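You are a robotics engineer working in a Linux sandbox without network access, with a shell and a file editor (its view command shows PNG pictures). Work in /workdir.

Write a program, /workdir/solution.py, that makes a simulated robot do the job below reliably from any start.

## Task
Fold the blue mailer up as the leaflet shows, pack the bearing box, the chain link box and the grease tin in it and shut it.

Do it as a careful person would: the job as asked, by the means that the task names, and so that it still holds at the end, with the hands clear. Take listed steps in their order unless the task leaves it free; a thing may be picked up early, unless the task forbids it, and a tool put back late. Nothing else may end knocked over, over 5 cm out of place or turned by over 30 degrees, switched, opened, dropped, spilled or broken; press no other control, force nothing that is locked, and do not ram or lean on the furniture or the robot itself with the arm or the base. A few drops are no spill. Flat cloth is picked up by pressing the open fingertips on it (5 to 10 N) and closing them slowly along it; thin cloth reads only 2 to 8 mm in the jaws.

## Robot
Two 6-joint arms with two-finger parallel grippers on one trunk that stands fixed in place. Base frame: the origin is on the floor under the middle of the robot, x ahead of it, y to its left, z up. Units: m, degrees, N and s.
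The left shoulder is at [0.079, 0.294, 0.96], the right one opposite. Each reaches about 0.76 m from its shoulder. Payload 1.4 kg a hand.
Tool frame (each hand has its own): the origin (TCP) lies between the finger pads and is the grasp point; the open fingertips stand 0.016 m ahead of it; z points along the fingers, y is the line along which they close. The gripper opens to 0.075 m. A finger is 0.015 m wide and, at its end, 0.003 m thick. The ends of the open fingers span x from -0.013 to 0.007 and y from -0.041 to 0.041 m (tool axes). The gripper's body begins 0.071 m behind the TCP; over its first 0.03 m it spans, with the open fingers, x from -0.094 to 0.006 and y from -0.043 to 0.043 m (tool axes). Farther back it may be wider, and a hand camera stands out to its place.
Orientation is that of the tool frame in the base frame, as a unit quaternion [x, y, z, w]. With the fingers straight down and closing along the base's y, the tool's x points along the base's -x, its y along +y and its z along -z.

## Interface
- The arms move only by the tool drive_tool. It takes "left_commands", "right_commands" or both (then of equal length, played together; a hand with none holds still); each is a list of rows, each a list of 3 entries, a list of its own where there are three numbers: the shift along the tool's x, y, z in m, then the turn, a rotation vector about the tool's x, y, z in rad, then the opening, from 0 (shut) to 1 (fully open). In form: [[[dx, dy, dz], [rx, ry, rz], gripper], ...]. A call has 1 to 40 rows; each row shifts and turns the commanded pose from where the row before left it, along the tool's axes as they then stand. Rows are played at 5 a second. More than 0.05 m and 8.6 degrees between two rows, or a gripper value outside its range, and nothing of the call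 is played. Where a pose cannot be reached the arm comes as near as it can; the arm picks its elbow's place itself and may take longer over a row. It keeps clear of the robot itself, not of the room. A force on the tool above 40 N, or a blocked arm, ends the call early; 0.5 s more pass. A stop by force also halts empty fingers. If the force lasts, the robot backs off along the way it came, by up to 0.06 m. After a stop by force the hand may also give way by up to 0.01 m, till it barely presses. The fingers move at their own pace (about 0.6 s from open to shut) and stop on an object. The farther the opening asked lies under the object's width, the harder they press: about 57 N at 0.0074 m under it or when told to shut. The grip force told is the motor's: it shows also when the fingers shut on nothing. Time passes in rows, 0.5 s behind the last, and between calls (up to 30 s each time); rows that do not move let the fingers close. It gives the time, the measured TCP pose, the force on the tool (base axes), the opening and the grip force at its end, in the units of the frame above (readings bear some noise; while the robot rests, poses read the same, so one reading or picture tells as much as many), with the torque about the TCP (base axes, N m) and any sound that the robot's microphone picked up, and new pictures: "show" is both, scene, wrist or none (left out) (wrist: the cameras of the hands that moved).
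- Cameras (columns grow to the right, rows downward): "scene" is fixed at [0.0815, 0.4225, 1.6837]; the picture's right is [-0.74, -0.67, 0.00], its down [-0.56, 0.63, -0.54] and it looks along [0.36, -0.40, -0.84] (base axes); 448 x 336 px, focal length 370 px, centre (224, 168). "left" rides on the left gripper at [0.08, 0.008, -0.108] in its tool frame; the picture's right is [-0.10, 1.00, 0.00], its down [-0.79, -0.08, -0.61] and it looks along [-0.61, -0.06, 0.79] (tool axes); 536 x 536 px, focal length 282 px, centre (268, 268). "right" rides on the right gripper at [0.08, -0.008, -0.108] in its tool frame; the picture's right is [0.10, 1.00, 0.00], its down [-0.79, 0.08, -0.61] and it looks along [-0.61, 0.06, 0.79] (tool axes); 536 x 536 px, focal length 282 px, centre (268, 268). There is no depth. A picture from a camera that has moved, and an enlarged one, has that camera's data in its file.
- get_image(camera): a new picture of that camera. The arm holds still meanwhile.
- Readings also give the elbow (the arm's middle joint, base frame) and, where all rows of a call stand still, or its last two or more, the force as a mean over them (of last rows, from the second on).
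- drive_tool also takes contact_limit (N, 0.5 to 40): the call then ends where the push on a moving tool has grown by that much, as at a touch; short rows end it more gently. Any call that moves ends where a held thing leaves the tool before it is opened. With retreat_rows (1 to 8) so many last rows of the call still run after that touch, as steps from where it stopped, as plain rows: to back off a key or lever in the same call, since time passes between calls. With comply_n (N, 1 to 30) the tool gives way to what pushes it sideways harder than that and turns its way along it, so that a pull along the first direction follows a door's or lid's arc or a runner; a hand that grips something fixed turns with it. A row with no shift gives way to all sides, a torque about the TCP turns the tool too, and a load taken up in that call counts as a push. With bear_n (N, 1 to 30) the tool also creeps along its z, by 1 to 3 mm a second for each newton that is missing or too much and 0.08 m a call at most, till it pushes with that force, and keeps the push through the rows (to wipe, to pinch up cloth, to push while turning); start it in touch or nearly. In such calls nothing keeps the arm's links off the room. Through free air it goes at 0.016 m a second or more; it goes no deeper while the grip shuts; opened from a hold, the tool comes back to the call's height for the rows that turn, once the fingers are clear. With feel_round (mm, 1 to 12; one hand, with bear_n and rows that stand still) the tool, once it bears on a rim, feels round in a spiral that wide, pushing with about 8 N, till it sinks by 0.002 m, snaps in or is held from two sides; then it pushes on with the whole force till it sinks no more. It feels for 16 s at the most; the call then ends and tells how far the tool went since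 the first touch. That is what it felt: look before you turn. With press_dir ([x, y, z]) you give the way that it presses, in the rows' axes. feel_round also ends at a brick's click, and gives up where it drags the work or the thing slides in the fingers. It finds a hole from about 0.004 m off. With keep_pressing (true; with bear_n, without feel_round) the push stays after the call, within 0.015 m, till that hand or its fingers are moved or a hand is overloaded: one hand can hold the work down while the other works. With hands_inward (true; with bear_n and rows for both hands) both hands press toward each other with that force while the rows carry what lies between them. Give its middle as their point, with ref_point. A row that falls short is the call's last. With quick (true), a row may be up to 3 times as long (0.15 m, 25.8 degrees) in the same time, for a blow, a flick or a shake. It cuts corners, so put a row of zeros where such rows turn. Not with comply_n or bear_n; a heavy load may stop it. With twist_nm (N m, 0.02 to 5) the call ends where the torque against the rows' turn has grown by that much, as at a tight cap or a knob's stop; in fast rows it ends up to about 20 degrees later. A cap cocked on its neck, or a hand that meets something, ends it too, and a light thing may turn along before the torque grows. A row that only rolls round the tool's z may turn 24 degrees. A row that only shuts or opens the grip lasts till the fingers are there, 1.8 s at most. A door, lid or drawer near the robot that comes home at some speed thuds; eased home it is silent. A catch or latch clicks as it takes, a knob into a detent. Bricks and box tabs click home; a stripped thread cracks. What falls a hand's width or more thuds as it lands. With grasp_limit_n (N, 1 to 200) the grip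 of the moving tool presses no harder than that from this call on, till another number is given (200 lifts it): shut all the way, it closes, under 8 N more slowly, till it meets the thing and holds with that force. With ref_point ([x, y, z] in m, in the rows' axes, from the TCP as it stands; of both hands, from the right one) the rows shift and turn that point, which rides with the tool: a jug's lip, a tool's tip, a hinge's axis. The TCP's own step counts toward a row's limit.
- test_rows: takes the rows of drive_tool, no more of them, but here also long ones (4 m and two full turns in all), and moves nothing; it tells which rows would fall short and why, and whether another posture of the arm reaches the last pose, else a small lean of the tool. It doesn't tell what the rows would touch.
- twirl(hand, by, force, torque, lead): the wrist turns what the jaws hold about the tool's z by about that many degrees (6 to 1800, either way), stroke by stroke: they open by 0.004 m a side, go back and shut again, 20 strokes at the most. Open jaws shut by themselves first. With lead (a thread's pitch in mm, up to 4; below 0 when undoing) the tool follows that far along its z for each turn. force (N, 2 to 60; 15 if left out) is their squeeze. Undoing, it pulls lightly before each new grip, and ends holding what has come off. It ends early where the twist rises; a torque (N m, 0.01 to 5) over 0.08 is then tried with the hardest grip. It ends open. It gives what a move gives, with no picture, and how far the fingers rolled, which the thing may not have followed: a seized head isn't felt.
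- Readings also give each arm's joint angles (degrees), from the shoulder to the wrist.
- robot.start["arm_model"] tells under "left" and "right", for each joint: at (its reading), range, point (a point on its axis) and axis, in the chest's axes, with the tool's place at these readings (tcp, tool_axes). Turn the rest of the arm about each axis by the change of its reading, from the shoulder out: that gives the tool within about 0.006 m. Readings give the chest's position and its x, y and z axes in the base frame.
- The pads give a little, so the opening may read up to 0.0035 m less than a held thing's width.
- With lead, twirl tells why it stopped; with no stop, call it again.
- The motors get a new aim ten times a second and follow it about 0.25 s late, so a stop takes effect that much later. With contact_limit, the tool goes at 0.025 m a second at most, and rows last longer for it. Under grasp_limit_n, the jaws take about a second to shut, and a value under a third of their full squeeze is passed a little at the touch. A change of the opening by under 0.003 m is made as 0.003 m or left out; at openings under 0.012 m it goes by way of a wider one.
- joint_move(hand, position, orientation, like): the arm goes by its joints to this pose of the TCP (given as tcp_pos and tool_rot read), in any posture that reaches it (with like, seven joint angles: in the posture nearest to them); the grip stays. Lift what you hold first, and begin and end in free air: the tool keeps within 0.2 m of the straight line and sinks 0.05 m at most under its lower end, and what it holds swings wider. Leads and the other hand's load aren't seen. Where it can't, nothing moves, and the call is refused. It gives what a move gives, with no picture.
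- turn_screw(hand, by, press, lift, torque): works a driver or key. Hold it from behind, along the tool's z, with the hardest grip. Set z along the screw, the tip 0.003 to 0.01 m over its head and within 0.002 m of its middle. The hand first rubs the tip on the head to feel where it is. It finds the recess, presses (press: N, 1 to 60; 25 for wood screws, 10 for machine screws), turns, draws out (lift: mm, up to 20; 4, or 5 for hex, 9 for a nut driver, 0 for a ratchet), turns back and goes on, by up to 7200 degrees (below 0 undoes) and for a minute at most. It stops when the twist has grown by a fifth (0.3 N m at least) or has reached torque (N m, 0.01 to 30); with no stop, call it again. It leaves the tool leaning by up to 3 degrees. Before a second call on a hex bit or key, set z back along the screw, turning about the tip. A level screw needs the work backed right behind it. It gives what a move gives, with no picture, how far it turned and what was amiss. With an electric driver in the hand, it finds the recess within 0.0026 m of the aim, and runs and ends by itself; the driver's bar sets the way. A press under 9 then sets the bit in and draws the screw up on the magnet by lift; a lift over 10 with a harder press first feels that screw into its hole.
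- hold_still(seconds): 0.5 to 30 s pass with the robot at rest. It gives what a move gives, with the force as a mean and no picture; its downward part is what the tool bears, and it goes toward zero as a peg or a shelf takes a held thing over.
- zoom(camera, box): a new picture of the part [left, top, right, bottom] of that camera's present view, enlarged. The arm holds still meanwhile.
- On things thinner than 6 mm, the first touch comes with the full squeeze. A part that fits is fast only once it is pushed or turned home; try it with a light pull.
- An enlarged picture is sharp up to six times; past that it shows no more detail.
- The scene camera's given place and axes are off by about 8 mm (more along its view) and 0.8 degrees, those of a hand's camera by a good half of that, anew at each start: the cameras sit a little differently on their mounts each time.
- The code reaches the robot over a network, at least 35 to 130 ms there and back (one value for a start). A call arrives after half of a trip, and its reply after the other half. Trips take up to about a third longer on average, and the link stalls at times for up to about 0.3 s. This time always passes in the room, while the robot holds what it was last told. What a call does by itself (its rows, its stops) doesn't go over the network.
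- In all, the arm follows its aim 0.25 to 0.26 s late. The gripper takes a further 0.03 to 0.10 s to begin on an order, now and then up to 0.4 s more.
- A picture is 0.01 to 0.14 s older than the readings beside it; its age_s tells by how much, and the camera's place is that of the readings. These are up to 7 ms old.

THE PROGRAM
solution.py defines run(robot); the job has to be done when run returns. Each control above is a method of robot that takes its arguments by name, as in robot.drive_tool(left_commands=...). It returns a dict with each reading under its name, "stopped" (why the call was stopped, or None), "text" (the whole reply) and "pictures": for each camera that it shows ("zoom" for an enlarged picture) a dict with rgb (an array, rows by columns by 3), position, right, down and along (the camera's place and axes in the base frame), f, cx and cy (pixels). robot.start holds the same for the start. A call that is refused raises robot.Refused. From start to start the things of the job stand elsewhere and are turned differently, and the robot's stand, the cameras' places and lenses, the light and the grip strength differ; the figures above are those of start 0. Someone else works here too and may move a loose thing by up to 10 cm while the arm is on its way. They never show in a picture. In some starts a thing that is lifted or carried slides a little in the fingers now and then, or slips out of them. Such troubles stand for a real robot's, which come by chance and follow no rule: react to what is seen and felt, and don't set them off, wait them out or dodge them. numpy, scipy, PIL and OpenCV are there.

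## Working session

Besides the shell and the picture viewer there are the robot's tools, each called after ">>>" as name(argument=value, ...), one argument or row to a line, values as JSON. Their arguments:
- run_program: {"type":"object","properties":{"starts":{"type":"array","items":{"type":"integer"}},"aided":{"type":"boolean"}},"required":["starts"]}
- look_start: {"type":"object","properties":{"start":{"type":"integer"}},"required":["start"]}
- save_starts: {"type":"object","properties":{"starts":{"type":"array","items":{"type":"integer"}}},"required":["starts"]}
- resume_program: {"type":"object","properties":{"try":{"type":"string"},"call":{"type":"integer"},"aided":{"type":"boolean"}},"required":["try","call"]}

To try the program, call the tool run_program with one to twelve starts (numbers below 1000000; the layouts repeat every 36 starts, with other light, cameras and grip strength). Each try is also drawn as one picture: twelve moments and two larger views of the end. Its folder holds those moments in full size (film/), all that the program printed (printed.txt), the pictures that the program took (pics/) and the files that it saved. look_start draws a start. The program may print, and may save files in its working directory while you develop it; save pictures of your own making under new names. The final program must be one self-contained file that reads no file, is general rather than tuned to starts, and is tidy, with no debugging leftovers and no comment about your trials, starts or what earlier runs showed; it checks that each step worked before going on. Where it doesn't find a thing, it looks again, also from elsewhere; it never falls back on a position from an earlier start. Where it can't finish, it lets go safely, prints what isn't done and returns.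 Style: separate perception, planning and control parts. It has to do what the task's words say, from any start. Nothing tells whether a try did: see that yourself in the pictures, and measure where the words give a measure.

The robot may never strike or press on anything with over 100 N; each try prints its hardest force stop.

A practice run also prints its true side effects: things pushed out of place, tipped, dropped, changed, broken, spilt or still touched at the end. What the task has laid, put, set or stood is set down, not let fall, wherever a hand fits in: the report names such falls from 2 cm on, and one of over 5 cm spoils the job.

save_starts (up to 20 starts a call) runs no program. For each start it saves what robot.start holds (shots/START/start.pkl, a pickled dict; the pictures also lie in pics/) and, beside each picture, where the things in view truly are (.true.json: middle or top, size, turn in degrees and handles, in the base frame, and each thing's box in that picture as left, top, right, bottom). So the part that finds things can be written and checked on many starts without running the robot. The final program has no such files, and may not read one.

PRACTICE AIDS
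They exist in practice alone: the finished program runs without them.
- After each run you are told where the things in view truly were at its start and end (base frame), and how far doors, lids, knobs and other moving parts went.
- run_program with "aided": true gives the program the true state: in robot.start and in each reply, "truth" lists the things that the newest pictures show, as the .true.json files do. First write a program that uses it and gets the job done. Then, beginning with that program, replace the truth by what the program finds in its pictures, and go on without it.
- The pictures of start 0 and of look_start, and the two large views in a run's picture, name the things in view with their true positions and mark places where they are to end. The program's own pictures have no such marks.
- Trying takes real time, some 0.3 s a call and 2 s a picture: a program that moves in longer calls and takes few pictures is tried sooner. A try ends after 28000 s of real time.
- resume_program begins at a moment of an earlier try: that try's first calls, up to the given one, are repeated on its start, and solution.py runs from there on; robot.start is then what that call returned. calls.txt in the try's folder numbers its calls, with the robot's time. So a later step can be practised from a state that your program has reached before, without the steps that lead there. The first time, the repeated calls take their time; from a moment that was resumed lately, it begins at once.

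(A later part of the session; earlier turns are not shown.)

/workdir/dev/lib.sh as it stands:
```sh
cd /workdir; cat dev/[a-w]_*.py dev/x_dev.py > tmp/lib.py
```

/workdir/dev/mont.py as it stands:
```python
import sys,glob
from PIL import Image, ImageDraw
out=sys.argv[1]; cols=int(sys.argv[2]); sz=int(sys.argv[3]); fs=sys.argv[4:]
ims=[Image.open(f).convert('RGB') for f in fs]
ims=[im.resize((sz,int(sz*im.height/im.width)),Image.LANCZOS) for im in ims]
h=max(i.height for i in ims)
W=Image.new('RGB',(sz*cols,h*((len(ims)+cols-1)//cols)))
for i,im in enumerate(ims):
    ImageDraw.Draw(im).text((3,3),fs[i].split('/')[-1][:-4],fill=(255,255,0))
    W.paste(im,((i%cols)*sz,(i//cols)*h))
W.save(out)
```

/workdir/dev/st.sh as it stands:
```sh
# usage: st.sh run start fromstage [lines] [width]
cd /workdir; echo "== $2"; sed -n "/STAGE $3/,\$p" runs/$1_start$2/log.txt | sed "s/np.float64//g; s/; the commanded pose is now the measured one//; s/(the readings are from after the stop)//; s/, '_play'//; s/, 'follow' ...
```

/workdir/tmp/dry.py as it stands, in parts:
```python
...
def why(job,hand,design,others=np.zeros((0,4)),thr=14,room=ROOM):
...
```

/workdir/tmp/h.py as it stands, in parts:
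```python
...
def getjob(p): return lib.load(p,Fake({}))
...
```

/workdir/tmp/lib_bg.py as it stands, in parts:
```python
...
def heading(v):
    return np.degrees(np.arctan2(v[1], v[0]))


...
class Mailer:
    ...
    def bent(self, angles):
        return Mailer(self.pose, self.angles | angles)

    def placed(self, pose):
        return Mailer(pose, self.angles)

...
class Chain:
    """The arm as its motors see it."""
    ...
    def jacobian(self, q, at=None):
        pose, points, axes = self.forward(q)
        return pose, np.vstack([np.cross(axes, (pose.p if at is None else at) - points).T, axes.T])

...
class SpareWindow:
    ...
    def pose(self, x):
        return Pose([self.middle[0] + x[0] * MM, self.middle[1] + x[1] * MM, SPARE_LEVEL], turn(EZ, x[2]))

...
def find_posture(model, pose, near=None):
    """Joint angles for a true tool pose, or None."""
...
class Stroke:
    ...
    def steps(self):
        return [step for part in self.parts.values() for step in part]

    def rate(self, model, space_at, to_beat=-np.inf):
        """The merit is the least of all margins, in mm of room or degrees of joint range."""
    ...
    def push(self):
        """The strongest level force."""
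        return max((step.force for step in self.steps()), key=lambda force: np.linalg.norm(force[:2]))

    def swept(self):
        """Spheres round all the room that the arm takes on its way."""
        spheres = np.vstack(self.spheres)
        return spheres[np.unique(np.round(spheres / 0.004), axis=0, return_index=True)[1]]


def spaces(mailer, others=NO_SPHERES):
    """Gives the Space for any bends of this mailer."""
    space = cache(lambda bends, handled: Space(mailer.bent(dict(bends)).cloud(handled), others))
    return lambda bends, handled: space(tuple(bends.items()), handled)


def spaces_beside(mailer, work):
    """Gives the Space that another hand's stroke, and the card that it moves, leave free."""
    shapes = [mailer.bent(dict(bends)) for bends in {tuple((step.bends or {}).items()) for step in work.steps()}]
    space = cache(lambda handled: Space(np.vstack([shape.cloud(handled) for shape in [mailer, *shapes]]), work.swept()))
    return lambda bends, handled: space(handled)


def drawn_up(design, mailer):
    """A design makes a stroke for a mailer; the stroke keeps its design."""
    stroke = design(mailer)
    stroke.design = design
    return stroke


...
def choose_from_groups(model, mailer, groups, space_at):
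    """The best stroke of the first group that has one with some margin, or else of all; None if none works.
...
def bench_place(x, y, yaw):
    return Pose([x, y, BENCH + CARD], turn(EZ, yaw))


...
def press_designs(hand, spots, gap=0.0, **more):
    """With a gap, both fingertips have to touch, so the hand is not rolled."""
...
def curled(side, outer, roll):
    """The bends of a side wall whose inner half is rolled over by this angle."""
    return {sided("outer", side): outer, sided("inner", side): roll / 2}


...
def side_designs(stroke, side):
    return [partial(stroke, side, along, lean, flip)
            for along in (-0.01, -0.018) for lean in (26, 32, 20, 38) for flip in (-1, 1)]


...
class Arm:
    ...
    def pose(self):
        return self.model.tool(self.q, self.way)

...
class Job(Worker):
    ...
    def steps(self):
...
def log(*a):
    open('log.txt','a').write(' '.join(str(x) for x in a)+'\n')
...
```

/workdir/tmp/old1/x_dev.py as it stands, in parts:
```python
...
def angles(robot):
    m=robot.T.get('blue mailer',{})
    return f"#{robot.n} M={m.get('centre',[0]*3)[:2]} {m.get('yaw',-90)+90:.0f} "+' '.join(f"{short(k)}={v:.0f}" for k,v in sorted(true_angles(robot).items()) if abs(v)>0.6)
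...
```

```bash
cd /workdir; sh dev/lib.sh; cat > tmp/q1.py <<'EOF'
from dry import *
job=getjob('080_start6/s09')
M0=job.mailer
print(M0.pose.p,heading(M0.pose.R[:,0]),{k:round(v) for k,v in M0.angles.items() if v})
for label,b in (('raised',{}),('flat',curled(1,0,0))):
    job.mailer=M=M0.bent(b)
    work=choose_from_groups(job.arms['right'].model,M,[side_designs(roll_stroke,-1)],spaces(M))
    sp=spaces_beside(M,work)
    res=[]
    for gap in (0.06,0.0):
        for d in press_designs('left',[(x,y) for y in (25,40,55) for x in (0,-8)],gap,force=14,push=work.push()):
            s=drawn_up(d,M); s.rate(job.arms['left'].model,sp,0)
            if s.merit>0: res.append((s.merit,gap,d))
    print(label,len(res))
    for g in (0.06,0.0):
        for m,gap,d in sorted([r for r in res if r[1]==g],key=lambda r:-r[0])[:4]:
            print(round(m),gap,end=' '); why(job,'left',d,work.swept(),thr=m+5)
EOF
cd tmp; time python3 q1.py 2>&1 | cut -c1-260
```

```text
[0.3731 0.2315 0.743 ] -4.297610529144159 {'front': 66, 'back': 68, 'ear_back_left': 71, 'ear_front_left': 71, 'outer_left': 34, 'inner_left': 22, 'ear_back_right': 73, 'ear_front_right': 75, 'outer_right': 41, 'inner_right': 20}
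plan R roll -1 -0.01 26 -1 m11 
raised 93
5 0.06 press left [0  0.04 0 ] (50, -50, 0) | approach0:arm[-77,-28,-88]=8 press0:ear_front_left[-11,0,-88]=5
4 0.06 press left [0  0.055 0  ] (50, -50, 0) | press0:ear_front_left[-11,0,-88]=4
4 0.06 press left [-0.008 0.055 0  ] (50, -50, 0) | approach1:front[-5,-10,-50]=8 press0:ear_front_left[-11,0,-88]=4
4 0.06 press left [-0.008 0.04  0  ] (50, -50, 0) | approach1:front[-5,-10,-50]=8 press0:ear_front_left[-11,0,-88]=4
21 0.0 press left [0  0.04 0 ] (28, -50, 45) | approach0:arm[-11,-28,-88]=22 press0:ear_front_left[-11,28,-88]=21
20 0.0 press left [-0.008 0.055 0  ] (28, -80, 45) | approach0:arm[-77,-28,-88]=25 approach1:wing_left[-77,28,-88]=23 press0:lid[-77,28,-88]=20
17 0.0 press left [-0.008 0.04  0  ] (28, -50, 45) | approach0:arm[-44,-28,-88]=21 press0:ear_front_left[-11,28,-88]=17
17 0.0 press left [-0.008 0.055 0  ] (28, -50, 45) | approach1:ear_front_left[-5,10,-50]=19 press0:ear_front_left[-11,28,-88]=17
plan R roll -1 -0.01 26 -1 m11 
flat 107
8 0.06 press left [0  0.025 0  ] (50, -80, 0) | approach0:arm[-77,-28,-88]=13 press0:inner_left[88,0,-116]=8 press0:room[88,0,-116]=11
7 0.06 press left [-0.008 0.025 0  ] (50, -80, 0) | press0:ear_front_left[-11,-28,-88]=7 press0:room[88,0,-116]=11
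5 0.06 press left [0  0.04 0 ] (50, -50, 0) | approach0:arm[-77,-28,-88]=8 press0:ear_front_left[-11,0,-88]=5
4 0.06 press left [0  0.04 0 ] (50, -80, 0) | approach1:ear_back_left[-5,10,-50]=9 press0:ear_front_left[-11,-28,-88]=4
21 0.0 press left [0  0.04 0 ] (28, -50, 45) | approach0:arm[-11,-28,-88]=22 press0:ear_front_left[-11,28,-88]=21
20 0.0 press left [-0.008 0.055 0  ] (28, -80, 45) | approach0:arm[-77,-28,-88]=25 approach1:wing_left[-77,28,-88]=23 press0:lid[-77,28,-88]=20
17 0.0 press left [-0.008 0.04  0  ] (28, -50, 45) | approach0:arm[-44,-28,-88]=21 press0:ear_front_left[-11,28,-88]=17
17 0.0 press left [-0.008 0.055 0  ] (28, -50, 45) | approach1:ear_front_left[-5,10,-50]=19 press0:ear_front_left[-11,28,-88]=17
real	0m57.200s
user	0m48.145s
sys	0m7.682s
```

```bash
cd /workdir; sed -n 1,75p dev/d_see.py; echo ...; sed -n '/^class EdgeSet/,$p' dev/d_see.py
```

```text
# =============================================================================
# Perception
# =============================================================================

class View:
    """A picture with its lens; pose is the camera's place in the base frame, and slack says
    how many times less sure that is than for an arm that hangs free."""

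    def __init__(self, picture, pose=None, blockers=NO_SPHERES, slack=1):
        self.blockers, self.slack = blockers, slack
        self.rgb = np.asarray(picture["rgb"])
        self.f, self.centre = picture["f"], np.array([picture["cx"], picture["cy"]])
        self.size = np.array(self.rgb.shape[1::-1])
        self.pose = picture_pose(picture) if pose is None else pose
        self.smooth = cv2.GaussianBlur(self.rgb.astype("f4"), (0, 0), 0.7)
        r, g, b = np.moveaxis(self.smooth, -1, 0)
        self.blue = ((b - r > 0.21 * b + 4) & (b > g) & (b > 25)).astype("f4")
        self.chroma = b - r

    def taken_from(self, pose, blockers):
        """The same lens at another place, to work out what it would show."""
        view = copy(self)
        view.pose, view.blockers = pose, blockers
        return view

    def pixels(self, local):
        """Pixels of points given in the camera's frame."""
        return self.centre + self.f * local[..., :2] / np.maximum(local[..., 2:], 1e-3)

    def project(self, points):
        return self.pixels(self.pose.inverse() @ points)

    def shows(self, pixels, border=4):
        return np.all((pixels > border) & (pixels < self.size - border), -1)

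    def rays(self, pixels):
        """Rays through these pixels, in the camera's frame, each one unit deep."""
        pixels = np.asarray(pixels, float)
        return np.concatenate([(pixels - self.centre) / self.f, np.ones(pixels.shape[:-1] + (1,))], -1)

    def hidden(self, points):
        """Whether one of the robot's arms stands before these points."""
        sight = points - self.pose.p
        reach = np.linalg.norm(sight, axis=1)[:, None]
        centres = self.blockers[:, :3] - self.pose.p
        along = (sight / reach) @ centres.T
        aside = (centres ** 2).sum(1) - along ** 2
        return ((along > 0.03) & (along < reach) & (aside < (self.blockers[:, 3] + 0.004) ** 2)).any(1)

    def on_plane(self, pixels, height):
        """Where the rays through these pixels meet the level plane at this height."""
        rays = self.rays(pixels) @ self.pose.R.T
        return self.pose.p + rays * (height - self.pose.p[2]) / np.minimum(rays[..., 2:], -1e-3)

    def pixel_jacobian(self, local):
        """Change of the pixels for a shift of points in the camera's frame."""
        jac = np.zeros((len(local), 2, 3))
        jac[:, 0, 0] = jac[:, 1, 1] = self.f / local[:, 2]
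        jac[:, :, 2] = -self.f * local[:, :2] / local[:, 2:] ** 2
        return jac


def sample(image, pixels):
    return map_coordinates(image, [pixels[..., 1] - 0.5, pixels[..., 0] - 0.5], order=1, mode="nearest")


def edge_normals(view, local, along, outward):
    """Unit normals in the picture of edges given in the camera's frame."""
    jac = view.pixel_jacobian(local)
    tangent = np.einsum("nij,nj->ni", jac, along)
    normal = np.c_[tangent[:, 1], -tangent[:, 0]]
    normal /= np.linalg.norm(normal, axis=1)[:, None] + 1e-9
    return normal * np.sign(np.einsum("ni,nij,nj->n", normal, jac, outward))[:, None], jac


...
class EdgeSet:
    """The borders between blue and not blue that a view should show of the mailer."""

    def __init__(self, view, camera, mailer, names=PANELS):
        owners = np.array([name for name in names for _ in EDGES[name][0]])
        points = np.vstack([mailer.panels[name] @ EDGES[name][0] for name in names])
        along = np.vstack([EDGES[name][1] @ mailer.panels[name].R.T for name in names])
        local = camera.inverse() @ points
        keep = (local[:, 2] > 0.04) & view.shows(view.pixels(local)) & ~view.hidden(points)
        owners, points, along, local = owners[keep], points[keep], along[keep], local[keep]
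        pixels, jac = view.pixels(local), view.pixel_jacobian(local) @ camera.R.T
        tangent = np.einsum("nij,nj->ni", jac, along)
        length = np.linalg.norm(tangent, axis=1)
        normal = np.c_[tangent[:, 1], -tangent[:, 0]] / (length[:, None] + 1e-9)
        probes = np.vstack([pixels + k * normal for k in (0, -2.2, -0.5, 0.5, 2.2)])
        depth, blue = mailer.cast(camera.p, view.rays(probes) @ camera.R.T)
        depth, blue = depth.reshape(5, -1), blue.reshape(5, -1)
        keep = (depth[0] > local[:, 2] - 0.003) & (length * local[:, 2] > 0.25 * view.f)
        keep &= (blue[1] == blue[2]) & (blue[2] != blue[3]) & (blue[3] == blue[4])
        self.view, self.owners, self.points, self.pixels = view, owners[keep], points[keep], pixels[keep]
        self.normal = normal[keep] * np.where(blue[1][keep], 1, -1)[:, None]
        self.slope = np.einsum("ni,nij->nj", self.normal, jac[keep])

    def search(self, reach):
        """Along each normal, the offset in pixels of the border that the picture shows."""
        offsets = np.arange(-reach - 1, reach + 1.01, 0.5)
        line = self.pixels[:, None] + offsets[:, None] * self.normal[:, None]
        chroma, blue = sample(self.view.chroma, line), sample(self.view.blue, line)
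        drop = chroma[:, :-4] - chroma[:, 4:]
        drop *= (blue[:, :-4] > 0.5) & (chroma[:, 4:] < 0.62 * chroma[:, :-4])
        offsets = offsets[2:-2]
        score = np.sqrt(np.maximum(drop, 0)) * (1 - 0.45 * np.abs(offsets) / reach)
        rows, best = np.arange(len(line)), score.argmax(1)
        around = np.clip(best[:, None] + np.arange(-2, 3), 0, len(offsets) - 1)
        weight = np.maximum(chroma[:, 1:-3] - chroma[:, 3:-1], 0)[rows[:, None], around] ** 2 + 1e-6
        return (weight * offsets[around]).sum(1) / weight.sum(1), drop[rows, best] > 9

    def support(self, reach=2.0):
        offset, found = self.search(reach + 1)
        return found & (np.abs(offset) < reach)


class Sighting:
    """A fit of the mailer to some views: its merit, the share of its edges that show, and
    how unsure, in degrees, each fitted crease and, in m, its place still are."""

    def __init__(self, mailer, edge_sets, doubt, shift):
        self.mailer, self.doubt, self.shift = mailer, doubt, shift
        self.owners = np.concatenate([edges.owners for edges in edge_sets])
        self.shown = np.concatenate([edges.support() for edges in edge_sets])
        self.merit = self.shown.sum() - 0.5 * np.sum(~self.shown)

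    def share(self, name=None):
        """The share of the edges that show, of those that move with this crease or of all."""
        chosen = self.shown[np.isin(self.owners, carried_by(name))] if name else self.shown
        return chosen.sum() / (len(chosen) + 2)

    def is_lost(self):
        return len(self.shown) > 80 and self.share() < 0.3

    def unsure(self, spread):
        """Those of the creases in spread, and the floor, that the pictures leave in doubt."""
        names = [name for name, doubt in self.doubt.items()
                 if spread[name] > 3 and (doubt > 2.5 or self.share(name) < 0.5)]
        return names + ["floor"] * bool(self.share() < 0.55 or self.shift > 0.002)


def pixel_rates(mailer, names, owners, points, slope):
    """How edge points move in the picture as the mailer shifts and turns and these creases bend."""
    rates = [slope[:, 0], slope[:, 1], np.cross(points - mailer.pose.p, slope)[:, 2]]
    for name in names:
        hinges = [mailer.crease(panel) for panel in PANELS if crease_of(panel) == name]
        rates.append(np.isin(owners, carried_by(name)) * sum(np.cross(points - hinge, slope) @ axis for hinge, axis in hinges))
    return np.transpose(rates)


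def fit_mailer(views, guess, spread, shift=0.01, reaches=(24, 14, 8, 5, 3, 3), panels=PANELS):
    """Fits the mailer's place, and the creases named in spread (degrees), to these panels' edges."""
    names = list(spread)
    first = 3 + len(names)
    firmness = 1 / np.r_[shift, shift, 8 * shift, np.radians(list(spread.values())),
                         np.kron([view.slack for view in views], [0.0006] * 3 + [np.radians(0.2)] * 3)] ** 2
    change = np.zeros(len(firmness))

    def state():
        pose = Pose(guess.pose.p + [*change[:2], 0], exp_rot(change[2] * EZ) @ guess.pose.R)
        bends = {name: guess.angles[name] + np.degrees(d) for name, d in zip(names, change[3:])}
        fitted = Mailer(pose, guess.angles | bends)
        cameras = [Pose(view.pose.p + d[:3], exp_rot(d[3:]) @ view.pose.R)
                   for view, d in zip(views, change[first:].reshape(-1, 6))]
        return fitted, [EdgeSet(view, camera, fitted, panels) for view, camera in zip(views, cameras)]

    for reach in reaches:
        mailer, edge_sets = state()
        rows, misses = [], []
        for k, edges in enumerate(edge_sets):
            offset, found = edges.search(reach)
            points, slope = edges.points[found], edges.slope[found]
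            block = np.zeros((len(points), len(change)))
            block[:, :first] = pixel_rates(mailer, names, edges.owners[found], points, slope)
            block[:, first + 6 * k:first + 6 * k + 6] = -np.c_[slope, np.cross(points - edges.view.pose.p, slope)]
            rows.append(block)
            misses.append(offset[found])
        rows, misses = np.vstack(rows), np.concatenate(misses)
        step, scale = np.zeros(len(change)), max(0.7, reach / 5)
        for k in range(7):
            weight = 1 / (1 + ((misses - rows @ step) / (scale * max(1, 4 - k))) ** 2) / (2 * scale) ** 2
            info = rows.T @ (rows * weight[:, None]) + np.diag(firmness)
            step = np.linalg.solve(info, rows.T @ (weight * misses) - firmness * change)
        change += step
    sigma = np.sqrt(np.diag(np.linalg.inv(info)))
    return Sighting(*state(), dict(zip(names, np.degrees(sigma[3:]))), max(*sigma[:2], sigma[2] / 8))


def scan_crease(views, mailer, name, spread):
    """The mailer with this crease at the angle, near the present one, at which its edges show best."""
    def merit(bent):
        total = -0.7 * ((bent.angles[name] - mailer.angles[name]) / spread) ** 2
        for view in views:
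            offset, found = EdgeSet(view, view.pose, bent).search(6)
            total += np.sum(found / (1 + (offset / 3) ** 2) - 0.3)
        return total

    pace = 2.0 if len(carried_by(name)) > 1 else 4.0
    angles = mailer.angles[name] + np.arange(-2.5 * spread, 2.5 * spread + 1, pace)
    return max((mailer.bent({name: angle}) for angle in angles), key=merit)


def track_mailer(views, guess, spread, shift=0.01):
    """Finds the mailer near a guess; the creases with a wide spread are searched one by one."""
    loose = [name for name in CREASES if spread.get(name, 0) > 6]
    steady = [name for name in PANELS if not set(lineage(name)) & set(loose)]
    plain = fit_mailer(views, guess, spread, shift)
    if not loose:
        return plain
    mailer = fit_mailer(views, guess, {n: s for n, s in spread.items() if n in steady}, shift, panels=steady).mailer
    for name in loose:
        mailer = scan_crease(views, mailer, name, spread[name])
    return max(plain, fit_mailer(views, mailer, spread, shift, (8, 5, 3, 3)), key=lambda seen: seen.merit)


def search_mailer(views, guess):
    """The mailer, shaped as guessed, at the place round about where it covers the most blue."""
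    points = guess.pose.inverse() @ guess.cloud()[::13]
    shifts = np.c_[np.mgrid[-0.144:0.15:0.012, -0.144:0.15:0.012].reshape(2, -1).T, np.zeros(625)]
    poses = [Pose(guess.pose.p, turn(EZ, yaw) @ guess.pose.R) for yaw in range(-60, 61, 6)]
    scores = np.zeros((len(poses), len(shifts)))
    for view in views:
        grid = np.mgrid[2:view.size[0]:4, 2:view.size[1]:4].T
        hidden = view.hidden(view.on_plane(grid, BENCH + WALL).reshape(-1, 3)).reshape(grid.shape[:2])
        blue = view.blue[2::4, 2::4]
        evidence = np.pad(cv2.GaussianBlur(blue - (1 - blue) * ~hidden, (0, 0), 1), 1)
        for score, pose in zip(scores, poses):
            score += sample(evidence, view.project(pose @ points + shifts[:, None]) / 4 + 1).sum(1)
    turned, shifted = np.unravel_index(scores.argmax(), scores.shape)
    return guess.placed(poses[turned].shifted(shifts[shifted]))


FINGERTIPS = np.array([[0.0052, -0.039, 0.0158], [0.0052, 0.039, 0.0158]])


def find_fingertips(views, mount):
    """Pixels of the two open fingertips: they are what stays dark in all these pictures."""
    brightest = np.max([view.smooth[..., 2] for view in views], 0)
    tips = []
    for expected in views[0].pixels(mount.inverse() @ FINGERTIPS):
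        left, top = (expected - [40, 45]).astype(int)
        patch = cv2.resize(brightest[top:top + 100, left:left + 80], None, fx=4, fy=4,
                           interpolation=cv2.INTER_CUBIC)
        light, dark = np.median(patch[:60]), np.percentile(patch[-60:], 10)
        labels = cv2.connectedComponents((patch < (light + dark) / 2).astype("u1"))[1]
        rows, columns = np.nonzero(labels == np.bincount(labels[-1][labels[-1] > 0], minlength=2).argmax())
        if light < 1.4 * dark or len(rows) == 0 or rows.min() < 4 or np.sum(rows == rows.min() + 12) > 44:
            return None
        tips.append([left + (columns[rows < rows.min() + 6].mean() + 0.5) / 4, top + rows.min() / 4])
    return np.array(tips)


class Calibration:
    """Finds both arms' errors, and the flat blank's place, from hand-camera pictures of it."""

    SCATTER = np.diag([0.0005 ** 2] * 3 + [np.radians(0.2) ** 2] * 3)

    def __init__(self, models, blank):
        self.models, self.blank = models, blank
        self.sightings, self.tips, self.misfits = [], {}, []
        for model in models.values():
            model.errors = ArmModel.PRIOR.copy()

    def add(self, hand, q, way, view):
        """Takes in a picture from this posture; False if the blank does not show in it as expected."""
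        fit = fit_flat_blank(view, self.blank.inverse() @ view.pose)
        if fit is None:
            return False
        camera, info = fit
        lever = np.eye(6)
        lever[:3, 3:] = skew(camera.R @ [0, 0, 0.14])
        covariance = np.linalg.inv(info) + lever @ self.SCATTER @ lever.T
        self.sightings.append((hand, q, way, camera, np.linalg.cholesky(np.linalg.inv(covariance)).T))
        self._solve()
        return True

    def add_fingertips(self, hand, views):
        tips = find_fingertips(views, self.models[hand].mount)
        if tips is not None:
            self.tips[hand] = views[0], tips
            self._solve()

    def is_sound(self):
        """Whether each arm has enough pictures that agree, the newest among them."""
        agreeing = [sighting[0] for sighting, misfit in zip(self.sightings, self.misfits) if misfit < 2.5]
        return min(map(agreeing.count, HANDS)) >= 6 and self.misfits[-1] < 2.5

    def _sighting_rows(self, hand, q, way, camera, whiten):
        model = self.models[hand]
        ours, seen = model.camera(q, way), self.blank @ camera
        rows = np.zeros((6, 63))
        first = 30 * HANDS.index(hand)
        rows[:, first:first + 30] = model.camera_jacobian(q, way)
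        rows[:2, 60:62] = -np.eye(2)
        rows[:, 62] = -np.r_[np.cross(EZ, seen.p - self.blank.p), EZ]
        whiten = whiten @ np.kron(np.eye(2), self.blank.R.T)
        return whiten @ rows, whiten @ np.r_[seen.p - ours.p, log_rot(seen.R @ ours.R.T)]

    def _tip_rows(self, hand):
        view, pixels = self.tips[hand]
        mount = self.models[hand].true_mount()
        local = mount.inverse() @ FINGERTIPS
        rows = np.zeros((4, 63))
        first = 30 * HANDS.index(hand) + 12
        for i, jac in enumerate(view.pixel_jacobian(local)):
            rows[2 * i:2 * i + 2, first:first + 6] = jac @ mount.R.T @ np.c_[skew(FINGERTIPS[i] - mount.p), -np.eye(3)]
        return rows / 0.4, (pixels - view.pixels(local)).ravel() / 0.4

    def _solve(self):
        firmness = np.r_[1 / ArmModel.SPREAD ** 2, 1 / ArmModel.SPREAD ** 2, np.ones(3)]
        for round_ in range(5):
            drift = np.concatenate([ArmModel.PRIOR - self.models[hand].errors for hand in HANDS])
            info, pull = np.diag(firmness), firmness * np.r_[drift, np.zeros(3)]
            blocks = [self._sighting_rows(*sighting) for sighting in self.sightings]
            self.misfits = [np.linalg.norm(miss) / np.sqrt(6) for _, miss in blocks]
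            for rows, miss in blocks + [self._tip_rows(hand) for hand in self.tips]:
                weight = 1.0 if round_ < 2 else 1 / (1 + np.mean(miss ** 2) / 4)
                info += weight * rows.T @ rows
                pull += weight * rows.T @ miss
            step = np.linalg.solve(info, pull)
            for i, hand in enumerate(HANDS):
                self.models[hand].errors += step[30 * i:30 * i + 30]
            self.blank = Pose(self.blank.p + [*step[60:62], 0], exp_rot(step[62] * EZ) @ self.blank.R)
```

```bash
cd /workdir; for s in 1 2 3 5 7 9 13 18 20 21 25; do echo "== $s"; grep -n "STOP\|FAIL\|REFUSED" runs/080_start$s/log.txt | sed "s/np.float64//g; s/; the commanded pose is now the measured one//; s/(the readings are from after the stop)//; s/, '_play'//; s/, 'follow'//; s/'//g" | grep -v "would not rise" | grep -v "STOP.*blocked" | cut -c1-210 | head -6; done
```

```text
== 1
202:FAIL stopped in row 34 (right hand): the arm was blocked (hand on something outside) [attempt, raise_side, perform, play, move]
313:FAIL the walls would not stand upright [work, attempt, close_side, roll_side, brace]
328:   STOP 586 stopped in row 10 (right hand): the force on the tool passed its limit at 51 N ; the commanded pose is now the measured on
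329:FAIL stopped in row 10 (right hand): the force on the tool passed its limit at 51 N  [attempt, close_side, play, move]
386:FAIL the left arm cannot reach [0.515 0.466 0.758] [set_up, place, drag, move_both, track]
472:FAIL the left hand has no room to work [attempt, close_side, roll_side, brace, plan]
== 2
98:   STOP 190 stopped in row 21 (right hand): the force on the tool passed its limit at 40 N ; the commanded pose is now the measured on
99:FAIL stopped in row 21 (right hand): the force on the tool passed its limit at 40 N  [place, drag, move_both]
233:   STOP 400 stopped in row 5 (right hand): the force on the tool passed its limit at 40 N 
234:FAIL stopped in row 5 (right hand): the force on the tool passed its limit at 40 N  [place, drag, move_both]
257:FAIL stopped in row 12 (right hand): the arm was blocked (hand on something outside) [drag, let_go, move]
== 3
178:FAIL stopped in row 2 (right hand): the arm was blocked (hand on something outside) [raise_side, set_up_side, set_up, hold, move]
206:FAIL stopped in row 2 (right hand): the arm was blocked (hand on something outside) [raise_side, set_up_side, set_up, hold, move]
235:FAIL stopped in row 2 (right hand): the arm was blocked (hand on something outside) [raise_side, set_up_side, set_up, hold, move]
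268:FAIL stopped in row 2 (right hand): the arm was blocked (hand on something outside) [raise_side, set_up_side, set_up, hold, move]
== 5
== 7
191:FAIL stopped in row 2 (right hand): the arm was blocked (hand on something outside) [raise_side, set_up_side, set_up, hold, move]
272:FAIL the left hand has no room to work [work, attempt, raise_side, set_up_side, set_up]
== 9
188:FAIL the left hand has no room to work [attempt, close_side, roll_side, brace, plan]
224:FAIL the inner wall would not go down [run, work, attempt, close_side, roll_side]
230:   STOP 395 stopped in row 7 (right hand): the held thing left the tool
245:FAIL the mailer is not to be seen [run, work, attempt, recover, observe]
260:FAIL the mailer is not to be seen [run, work, attempt, recover, observe]
== 13
17:FAIL left hand out of reach, approached as far as the arm can: row 1 (row 1: the arm would meet the robots body; short by 0.004 m and 1.0 degrees) [place, drag, move_both]
245:   STOP 442 stopped in row 16 (left hand): the force on the tool passed its limit at 125 N ; the commanded pose is now the measured on
246:FAIL stopped in row 16 (left hand): the force on the tool passed its limit at 125 N  [attempt, raise_side, perform, play, move]
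== 18
192:FAIL stopped in row 2 (right hand): the arm was blocked (hand on something outside) [raise_side, set_up_side, set_up, hold, move]
215:FAIL stopped in row 26 (right hand): the arm was blocked (hand on something outside) [attempt, raise_side, perform, play, move]
246:FAIL stopped in row 2 (right hand): the arm was blocked (hand on something outside) [raise_side, set_up_side, set_up, hold, move]
264:FAIL stopped in row 26 (right hand): the arm was blocked (hand on something outside) [attempt, raise_side, perform, play, move]
== 20
185:FAIL stopped in row 8 (right hand): the arm was blocked (hand on something outside) [set_up, hold, take_hold, play, move]
196:FAIL stopped in row 40 (right hand): the arm was blocked (hand on something outside) [attempt, raise_side, perform, play, move]
204:FAIL stopped in row 8 (right hand): the arm was blocked (hand on something outside) [set_up, hold, take_hold, play, move]
211:FAIL stopped in row 8 (right hand): the arm was blocked (hand on something outside) [set_up, hold, take_hold, play, move]
== 21
4:FAIL stopped in row 18 (right hand): the arm was blocked [attempt, calibrate, park, go]
7:FAIL stopped in row 28 (right hand): the arm was blocked [attempt, calibrate, park, go]
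17:FAIL the right arm cannot reach [0.42  0.12  0.759] [set_up, place, drag, move_both, track]
27:FAIL the right arm cannot reach [0.443 0.121 0.759] [set_up, place, drag, move_both, track]
31:FAIL stopped in row 20 (right hand): the arm was blocked [free_hands, park, go]
204:FAIL stopped in row 34 (right hand): the arm was blocked (hand on something outside) [attempt, raise_side, perform, play, move]
== 25
14:FAIL right hand out of reach, approached as far as the arm can: row 17 (row 17: the arm would meet the robots body; short by 0.005 m and 0.0 degrees) [place, drag, move_both]
236:FAIL the left hand has no room to work [attempt, close_side, roll_side, brace, plan]
250:FAIL the left hand has no room to work [attempt, close_side, roll_side, brace, plan]
282:FAIL the mailer is not to be seen [set_up_side, set_up, place, drag, observe]
337:FAIL the mailer is not to be seen [set_up_side, set_up, place, drag, observe]
```

```bash
cd /workdir; grep -n -B14 -A6 "STOP 442" runs/080_start13/log.txt | cut -c1-200; echo; grep -n -B8 -A6 "STOP 190" runs/080_start2/log.txt | cut -c1-200
```

```text
231-  see#422 [0.37  0.231] -4 s0.67/266 ebR=71 outerR=24(0) innerR=5 ['outerR', 'innerR']
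232-  see#422 [0.369 0.231] -4 s0.86/270 ebR=71 outerR=1 innerR=22(6) 
233-  see#424 [0.37  0.231] -4 s0.91/520 ebR=71 outerR=1 innerR=22(6) 
234-FAIL the outer_right wall would not rise ['run', 'run', 'work', 'attempt', 'raise_side']
235-free_hands #424
236-      #426 front=64 M=[0.327, 0.24, 0.742] -2 t0
237-  see#432 [0.34  0.242] -2 s0.97/179 ebR=71 innerR=22(6) outerR=1 ['ebR', 'innerR', 'outerR']
238-  see#432 [0.34  0.242] -2 s0.97/179 ebR=71 innerR=22(6) outerR=1 ['ebR', 'innerR', 'outerR']
239-  see#434 [0.339 0.243] -2 s0.97/370 ebR=71 innerR=22(6) outerR=1 
240-plan R raise_side -1 -0.01 20 -1 m7 
241-plan L press left [0  0.025 0  ] (40, -50, 0) m21 
242-  see#436 [0.341 0.242] -2 s0.88/146 innerR=22(6) 
243-  see#440 [0.34  0.244] -2 s0.96/189 innerR=22(6) 
244-      #442 M=[0.32, 0.245, 0.741] -9 t0
245:   STOP 442 stopped in row 16 (left hand): the force on the tool passed its limit at 125 N (the readings are from after the stop); the commanded pose is now the measured on
246-FAIL stopped in row 16 (left hand): the force on the tool passed its limit at 125 N (the readings are from after the stop); the commanded pose is now the measured one ['attempt', 'raise_side', 'pe
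247-free_hands #442
248-  see#449 [0.335 0.248] -9 s0.96/169 ebR=69 innerR=22(6) outerR=1 ['ebR', 'innerR', 'outerR']
249-  see#449 [0.335 0.248] -9 s0.96/169 ebR=70 innerR=22(6) outerR=0 ['ebR', 'innerR', 'outerR']
250-  see#451 [0.335 0.249] -9 s0.96/376 ebR=71 innerR=22(6) outerR=1 
251-plan R raise_side -1 -0.01 26 -1 m25 

90-  see#180 [0.439 0.235] -5 s0.95/174 front=73 efL=6(-5) efR=2(-1) ['efL', 'efR']
91-  see#182 [0.438 0.235] -5 s0.93/501 front=73 efL=-5 efR=-1 
92-STAGE s03 fold in the left back ear #182 t436
93-plan L push ear_back_left -0.012 0.044 140 0.03 z[-0 -0.5 -0.9] z[ 0.1 -0.8 -0.6] m12 
94-plan R press right [ 0  -0.19 0 ] (15, 0, 0) m23 
95-drag [0.365 0.235] 4 press right [ 0  -0.185 0  ] (15, 0, 0) m22 press left [0  0.185 0  ] (0, 0, 0) m28
96-  see#187 [0.438 0.235] -5 s0.90/292 
97-      #190 M=[0.365, 0.235, 0.742] 2 t0
98:   STOP 190 stopped in row 21 (right hand): the force on the tool passed its limit at 40 N (the readings are from after the stop); the commanded pose is now the measured on
99-FAIL stopped in row 21 (right hand): the force on the tool passed its limit at 40 N (the readings are from after the stop); the commanded pose is now the measured one ['place', 'drag', 'move_both',
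100-free_hands #190
101-  see#198 [0.437 0.228] -6 s0.05/235 front=74 efL=-5 efR=-1 ['front', 'efL', 'efR', 'floor']
102-  see#198 [0.439 0.232] -8 s0.05/238 front=68(73) back=75(73) efL=-5 efR=-1 ['front', 'efL', 'efR', 'floor']
103-  SEARCH [0.378 0.247] -5
104-  see#199 [0.369 0.235] 2 s0.99/157 front=74 efL=-5 efR=-1 ['efR']
```

```bash
cd /workdir; cat > tmp/q2.py <<'EOF'
from dry import *
def info(job,hand,d):
    s=d(job.mailer); m=job.arms[hand].model; q=None
    for st in s.steps()[-1:]:
        q=find_posture(m,st.pose,q); J=m.chain.jacobian(q)[1]
        print(hand,np.round(st.pose.p,3),'q',np.degrees(q).round(),'lead',np.degrees(J[:3].T@st.force/Chain.STIFFNESS).round(1),'N/Nm',np.linalg.norm(np.linalg.inv(J.T)[:3],axis=0).round(1))
job=getjob('080_start2/s03')
info(job,'right',partial(press_stroke,'right',np.array([0,-.185,0]),(15,0,0),force=8,goal=bench_place(.365,.235,4)))
job=getjob('080_start13/s07'); job.mailer=job.mailer.placed(bench_place(.34,.244,-2))
info(job,'left',partial(press_stroke,'left',np.array([0,.025,0]),(40,-50,0),force=14,gap=.06,push=np.array([0,1.5,0])))
for k in (3,18,20,6):
    job=getjob(f'080_start{k}/s08'); print(k,[l for l in open(f'../runs/080_start{k}/log.txt') if l.startswith('plan R press right [ 0  -0.0')][:1])
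    info(job,'right',partial(press_stroke,'right',np.array([0,-.025,0]),(40,-25,0),force=14,gap=.06,push=np.array([0,-1.5,0])))
EOF
cd tmp; python3 q2.py 2>&1 | cut -c1-260; cd ..; cat runs/080_start13/printed.txt | head; ls runs/080_start13/film runs/080_start13/pics | head -30 | tr '\n' ' '; ls runs/080_start13/pics | tail -40 | tr '\n' ' '
```

```text
right [0.379 0.051 0.76 ] q [47. 54. 75. 39. 90.  4.] lead [ 1.2  3.   2.1  4.5 -3.3  0.8] N/Nm [2.1 4.3 7.6 4.5 0.4 2.1]
left [0.338 0.274 0.759] q [ -8.  19. 149.  -5.  54. -57.] lead [ 0.2  2.4  1.6  3.6  4.3 -0.1] N/Nm [4.2 5.4 4.3 6.8 1.2 5.1]
3 ['plan R press right [ 0  -0.025 0  ] (40, -25, 0) m21 \n']
right [0.369 0.204 0.759] q [ 62.  62.  67.  13. 106.  25.] lead [ 0.3  5.7  3.2  8.1 -2.5  0. ] N/Nm [1.9 4.7 8.6 5.  1.2 1.5]
18 ['plan R press right [ 0  -0.025 0  ] (40, -25, 0) m22 \n']
right [0.367 0.204 0.759] q [ 61.  64.  64.  19. 108.  23.] lead [ 0.3  5.5  3.1  6.5 -2.9  0.3] N/Nm [1.9 5.  9.2 5.2 1.  1.7]
20 ['plan R press right [ 0  -0.025 0  ] (40, -25, 0) m22 \n']
right [0.369 0.204 0.759] q [ 60.  64.  62.  17. 103.  17.] lead [ 0.3  5.6  3.2  7.3 -2.2  0.2] N/Nm [1.9 5.  9.4 5.3 1.1 1.5]
6 ['plan R press right [ 0  -0.025 0  ] (40, -25, 0) m22 \n']
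right [0.368 0.205 0.759] q [ 62.  62.  66.  15. 107.  26.] lead [ 0.3  5.6  3.2  7.6 -2.6  0.1] N/Nm [1.9 4.8 8.8 5.  1.1 1.6]
Stopped: the outer_right wall would not rise.
Not done: raise the right side wall
Not done: raise the left side wall
Not done: roll in the right side wall
Not done: roll in the left side wall
Not done: pack the spares
Not done: bend the lid's right wing
Not done: bend the lid's left wing
Not done: bend the tuck flap
Not done: shut the lid
runs/080_start13/film: 00_0s.png 01_49s.png 02_114s.png 03_158s.png 04_255s.png 05_357s.png 06_553s.png 07_770s.png 08_954s.png 09_1116s.png 10_1383s.png 11_1545s.png  runs/080_start13/pics: 000_left.json 000_left.png 000_right.json 000_right.png 000_scene.json 000_scene.png 001_scene.json 001_scene.png 002_left.json 002_left.png 003_right.json 003_right.png 008_right.json 008_right.png 010_right.json 537_right.json 537_right.png 542_left.json 542_left.png 543_right.json 543_right.png 545_right.json 545_right.png 548_right.json 548_right.png 552_left.json 552_left.png 553_right.json 553_right.png 555_right.json 555_right.png 558_right.json 558_right.png 564_left.json 564_left.png 565_right.json 565_right.png 567_right.json 567_right.png 570_right.json 570_right.png 574_left.json 574_left.png 575_right.json 575_right.png 577_right.json 577_right.png 580_right.json 580_right.png 584_left.json 584_left.png 585_right.json 585_right.png 587_right.json 587_right.png 
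```

View /workdir/runs/080_start13/film.png

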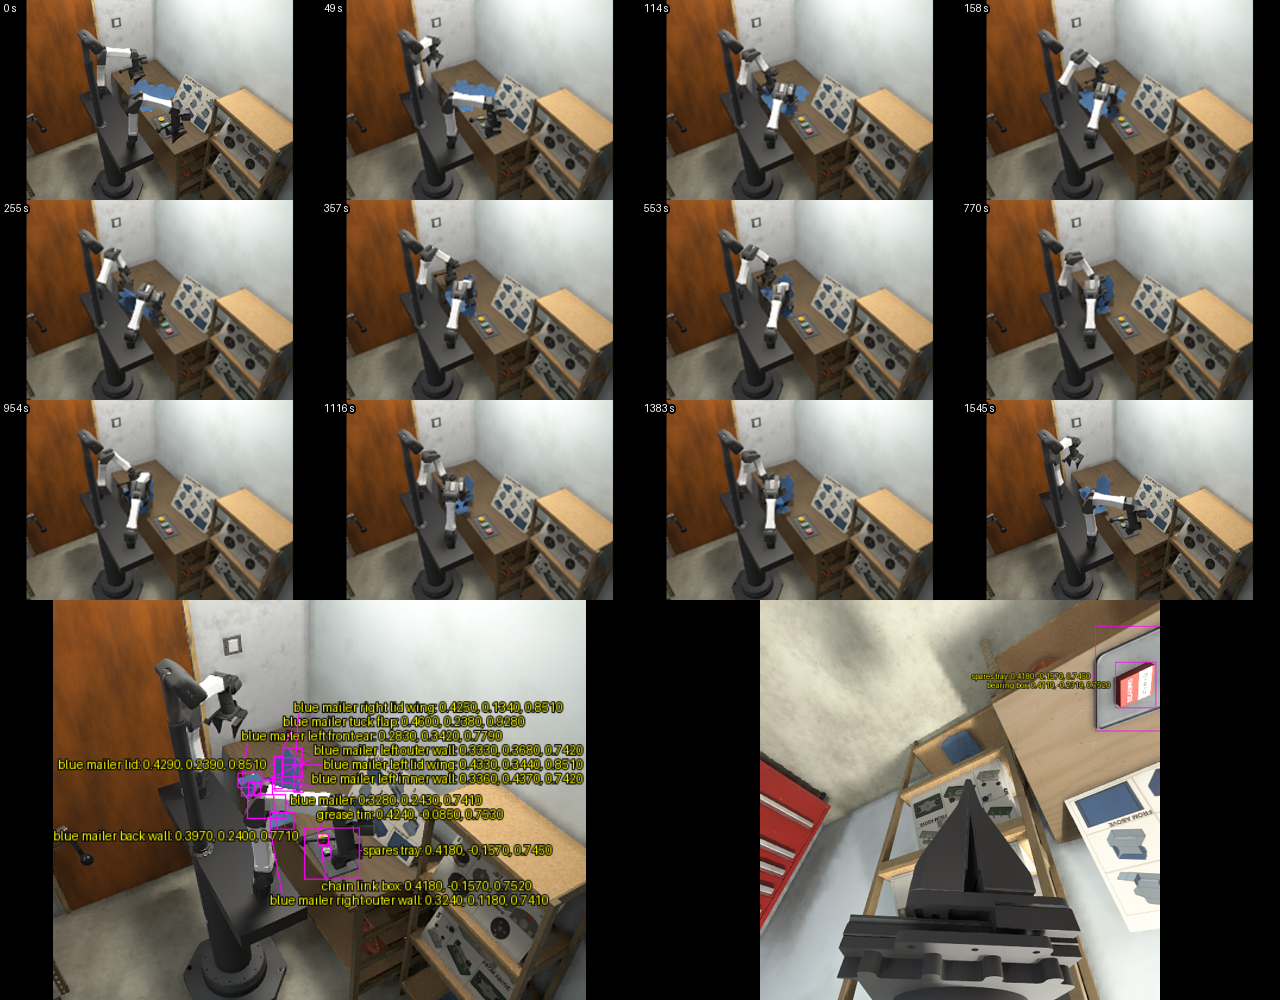

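```bash
cd /workdir; ls runs/080_start13/pics | grep "^4[345].*png" | tr '\n' ' '; python3 dev/mont.py tmp/m.png 4 330 runs/080_start13/pics/436_left.png runs/080_start13/pics/440_right.png runs/080_start13/pics/448_left.png runs/080_start13/film/08_954s.png runs/080_start2/pics/186_left.png runs/080_start2/pics/187_right.png runs/080_start2/pics/199_scene.png runs/080_start2/film/06*.png; sed -n 436,446p runs/080_start13/calls.txt | tr '\n' ';'; grep misfits runs/080_start{2,13}/log.txt | cut -c1-200; sed -n 222,260p runs/080_start2/log.txt | grep -v see# | cut -c1-150
```

```text
432_left.png 433_right.png 435_right.png 438_right.png 443_left.png 444_right.png 446_right.png 449_right.png 454_left.png 455_right.png 457_right.png 436 1245.1 s get_image;437 1247.6 s drive_tool;438 1249.2 s drive_tool;439 1255.8 s drive_tool;440 1255.9 s get_image;441 1258.2 s drive_tool;442 1261.9 s drive_tool;443 1266.9 s drive_tool;444 1267.8 s joint_move;445 1268.6 s joint_move;446 1272.9 s drive_tool;runs/080_start2/log.txt:  misfits [0.8, 0.7, 0.4, 0.9, 1.3, 0.5, 0.2, 1.1, 0.7, 1.1, 0.7, 0.5, 0.7, 0.5, 0.5, 0.7, 0.4] tips ['right', 'left'] [0.446 0.263] 21
runs/080_start13/log.txt:  misfits [0.9, 1.3, 1.0, 1.1, 0.9, 0.9, 0.3, 0.7, 0.7, 0.4, 0.6, 0.5, 0.9, 1.1, 0.7, 0.7, 0.4] tips ['right', 'left'] [0.468 0.284] -20
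      #388 M=[0.348, 0.23, 0.742] -13 t0
  SEARCH [0.336 0.244] -27
      #392 M=[0.336, 0.235, 0.742] -9 t0
  SEARCH [0.336 0.244] -21
  SEARCH [0.336 0.244] -21
   STOP 400 stopped in row 5 (right hand): the force on the tool passed its limit at 40 N (the readings are from after the stop); the commanded pose i
FAIL stopped in row 5 (right hand): the force on the tool passed its limit at 40 N (the readings are from after the stop); the commanded pose is now t
free_hands #400
plan L lift inner_left 0.0 0.061 0 -1 m17 
plan R NONE press_stroke 
plan R NONE press_stroke 
plan L lift inner_left 0.0 0.061 0 -1 m17 
plan R press right [ 0  -0.025 0  ] (40, -25, 0) m23 
drag [0.372 0.232] -3 press right [ 0  -0.185 0  ] (28, 25, -90) m17 press left [0  0.185 0  ] (0, 0, 0) m22
      #415 M=[0.344, 0.237, 0.742] -11 t0
      #418 M=[0.342, 0.233, 0.742] -10 t0
drag [0.372 0.232] -3 press right [ 0  -0.185 0  ] (28, 0, -90) m16 press left [0  0.185 0  ] (0, 0, 0) m28
   STOP 447 stopped in row 12 (right hand): the arm was blocked (hand on something outside); the commanded pose is now the measured one
FAIL stopped in row 12 (right hand): the arm was blocked (hand on something outside); the commanded pose is now the measured one ['drag', 'let_go', 'm
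free_hands #447
plan L lift inner_left 0.0 0.061 0 -1 m18 Traceback (most recent call last):
  File "/workdir/dev/mont.py", line 4, in <module>
    ims=[Image.open(f).convert('RGB') for f in fs]
         ~~~~~~~~~~^^^
    fp = builtins.open(filename, "rb")
FileNotFoundError: [Errno 2] No such file or directory: 'runs/080_start13/pics/436_left.png'
```

View /workdir/tmp/m.png

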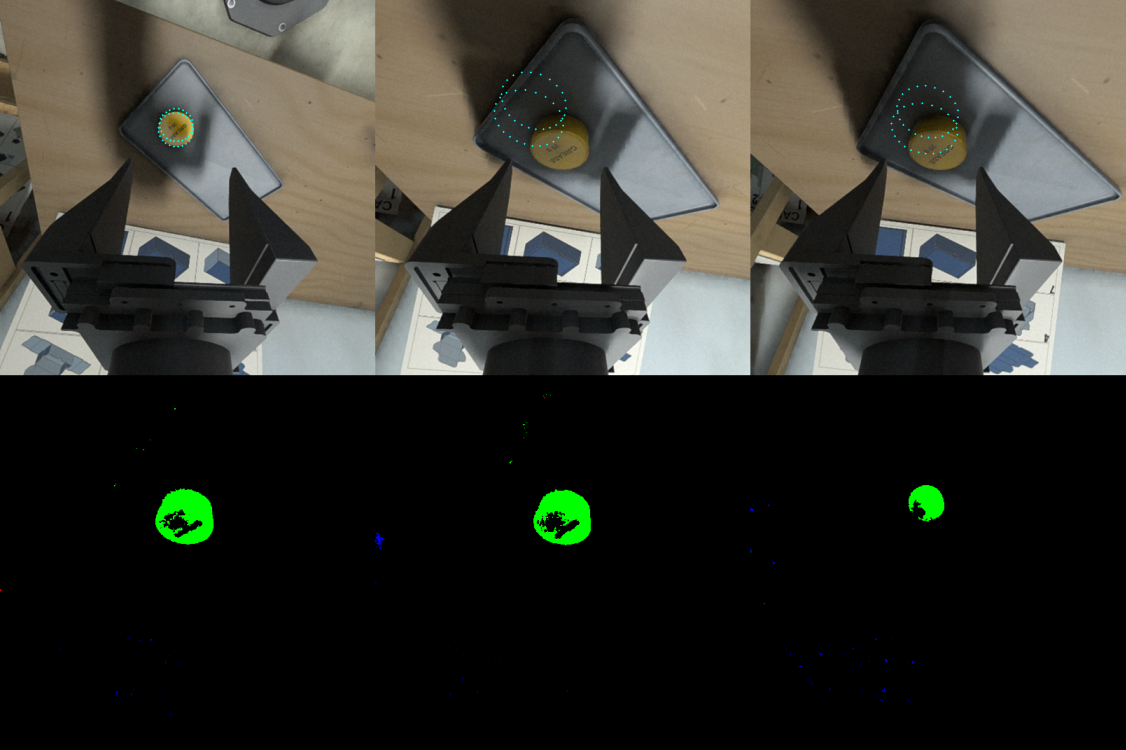

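```bash
cd /workdir; ls runs/080_start2/pics | grep "^\(18\|19\|39\).*png" | tr '\n' ' '; a=runs/080_start13/pics; b=runs/080_start2/pics; python3 dev/mont.py tmp/m.png 3 400 $a/435_right.png $a/438_right.png runs/080_start13/film/09*.png $(ls $b/18[5-9]_*.png | head -2) $(ls $b/19*_scene.png | head -1)
```

```text
182_left.png 183_right.png 188_right.png 192_left.png 390_left.png 394_left.png 395_right.png 397_left.png ls: cannot access 'runs/080_start2/pics/19*_scene.png': No such file or directory
```

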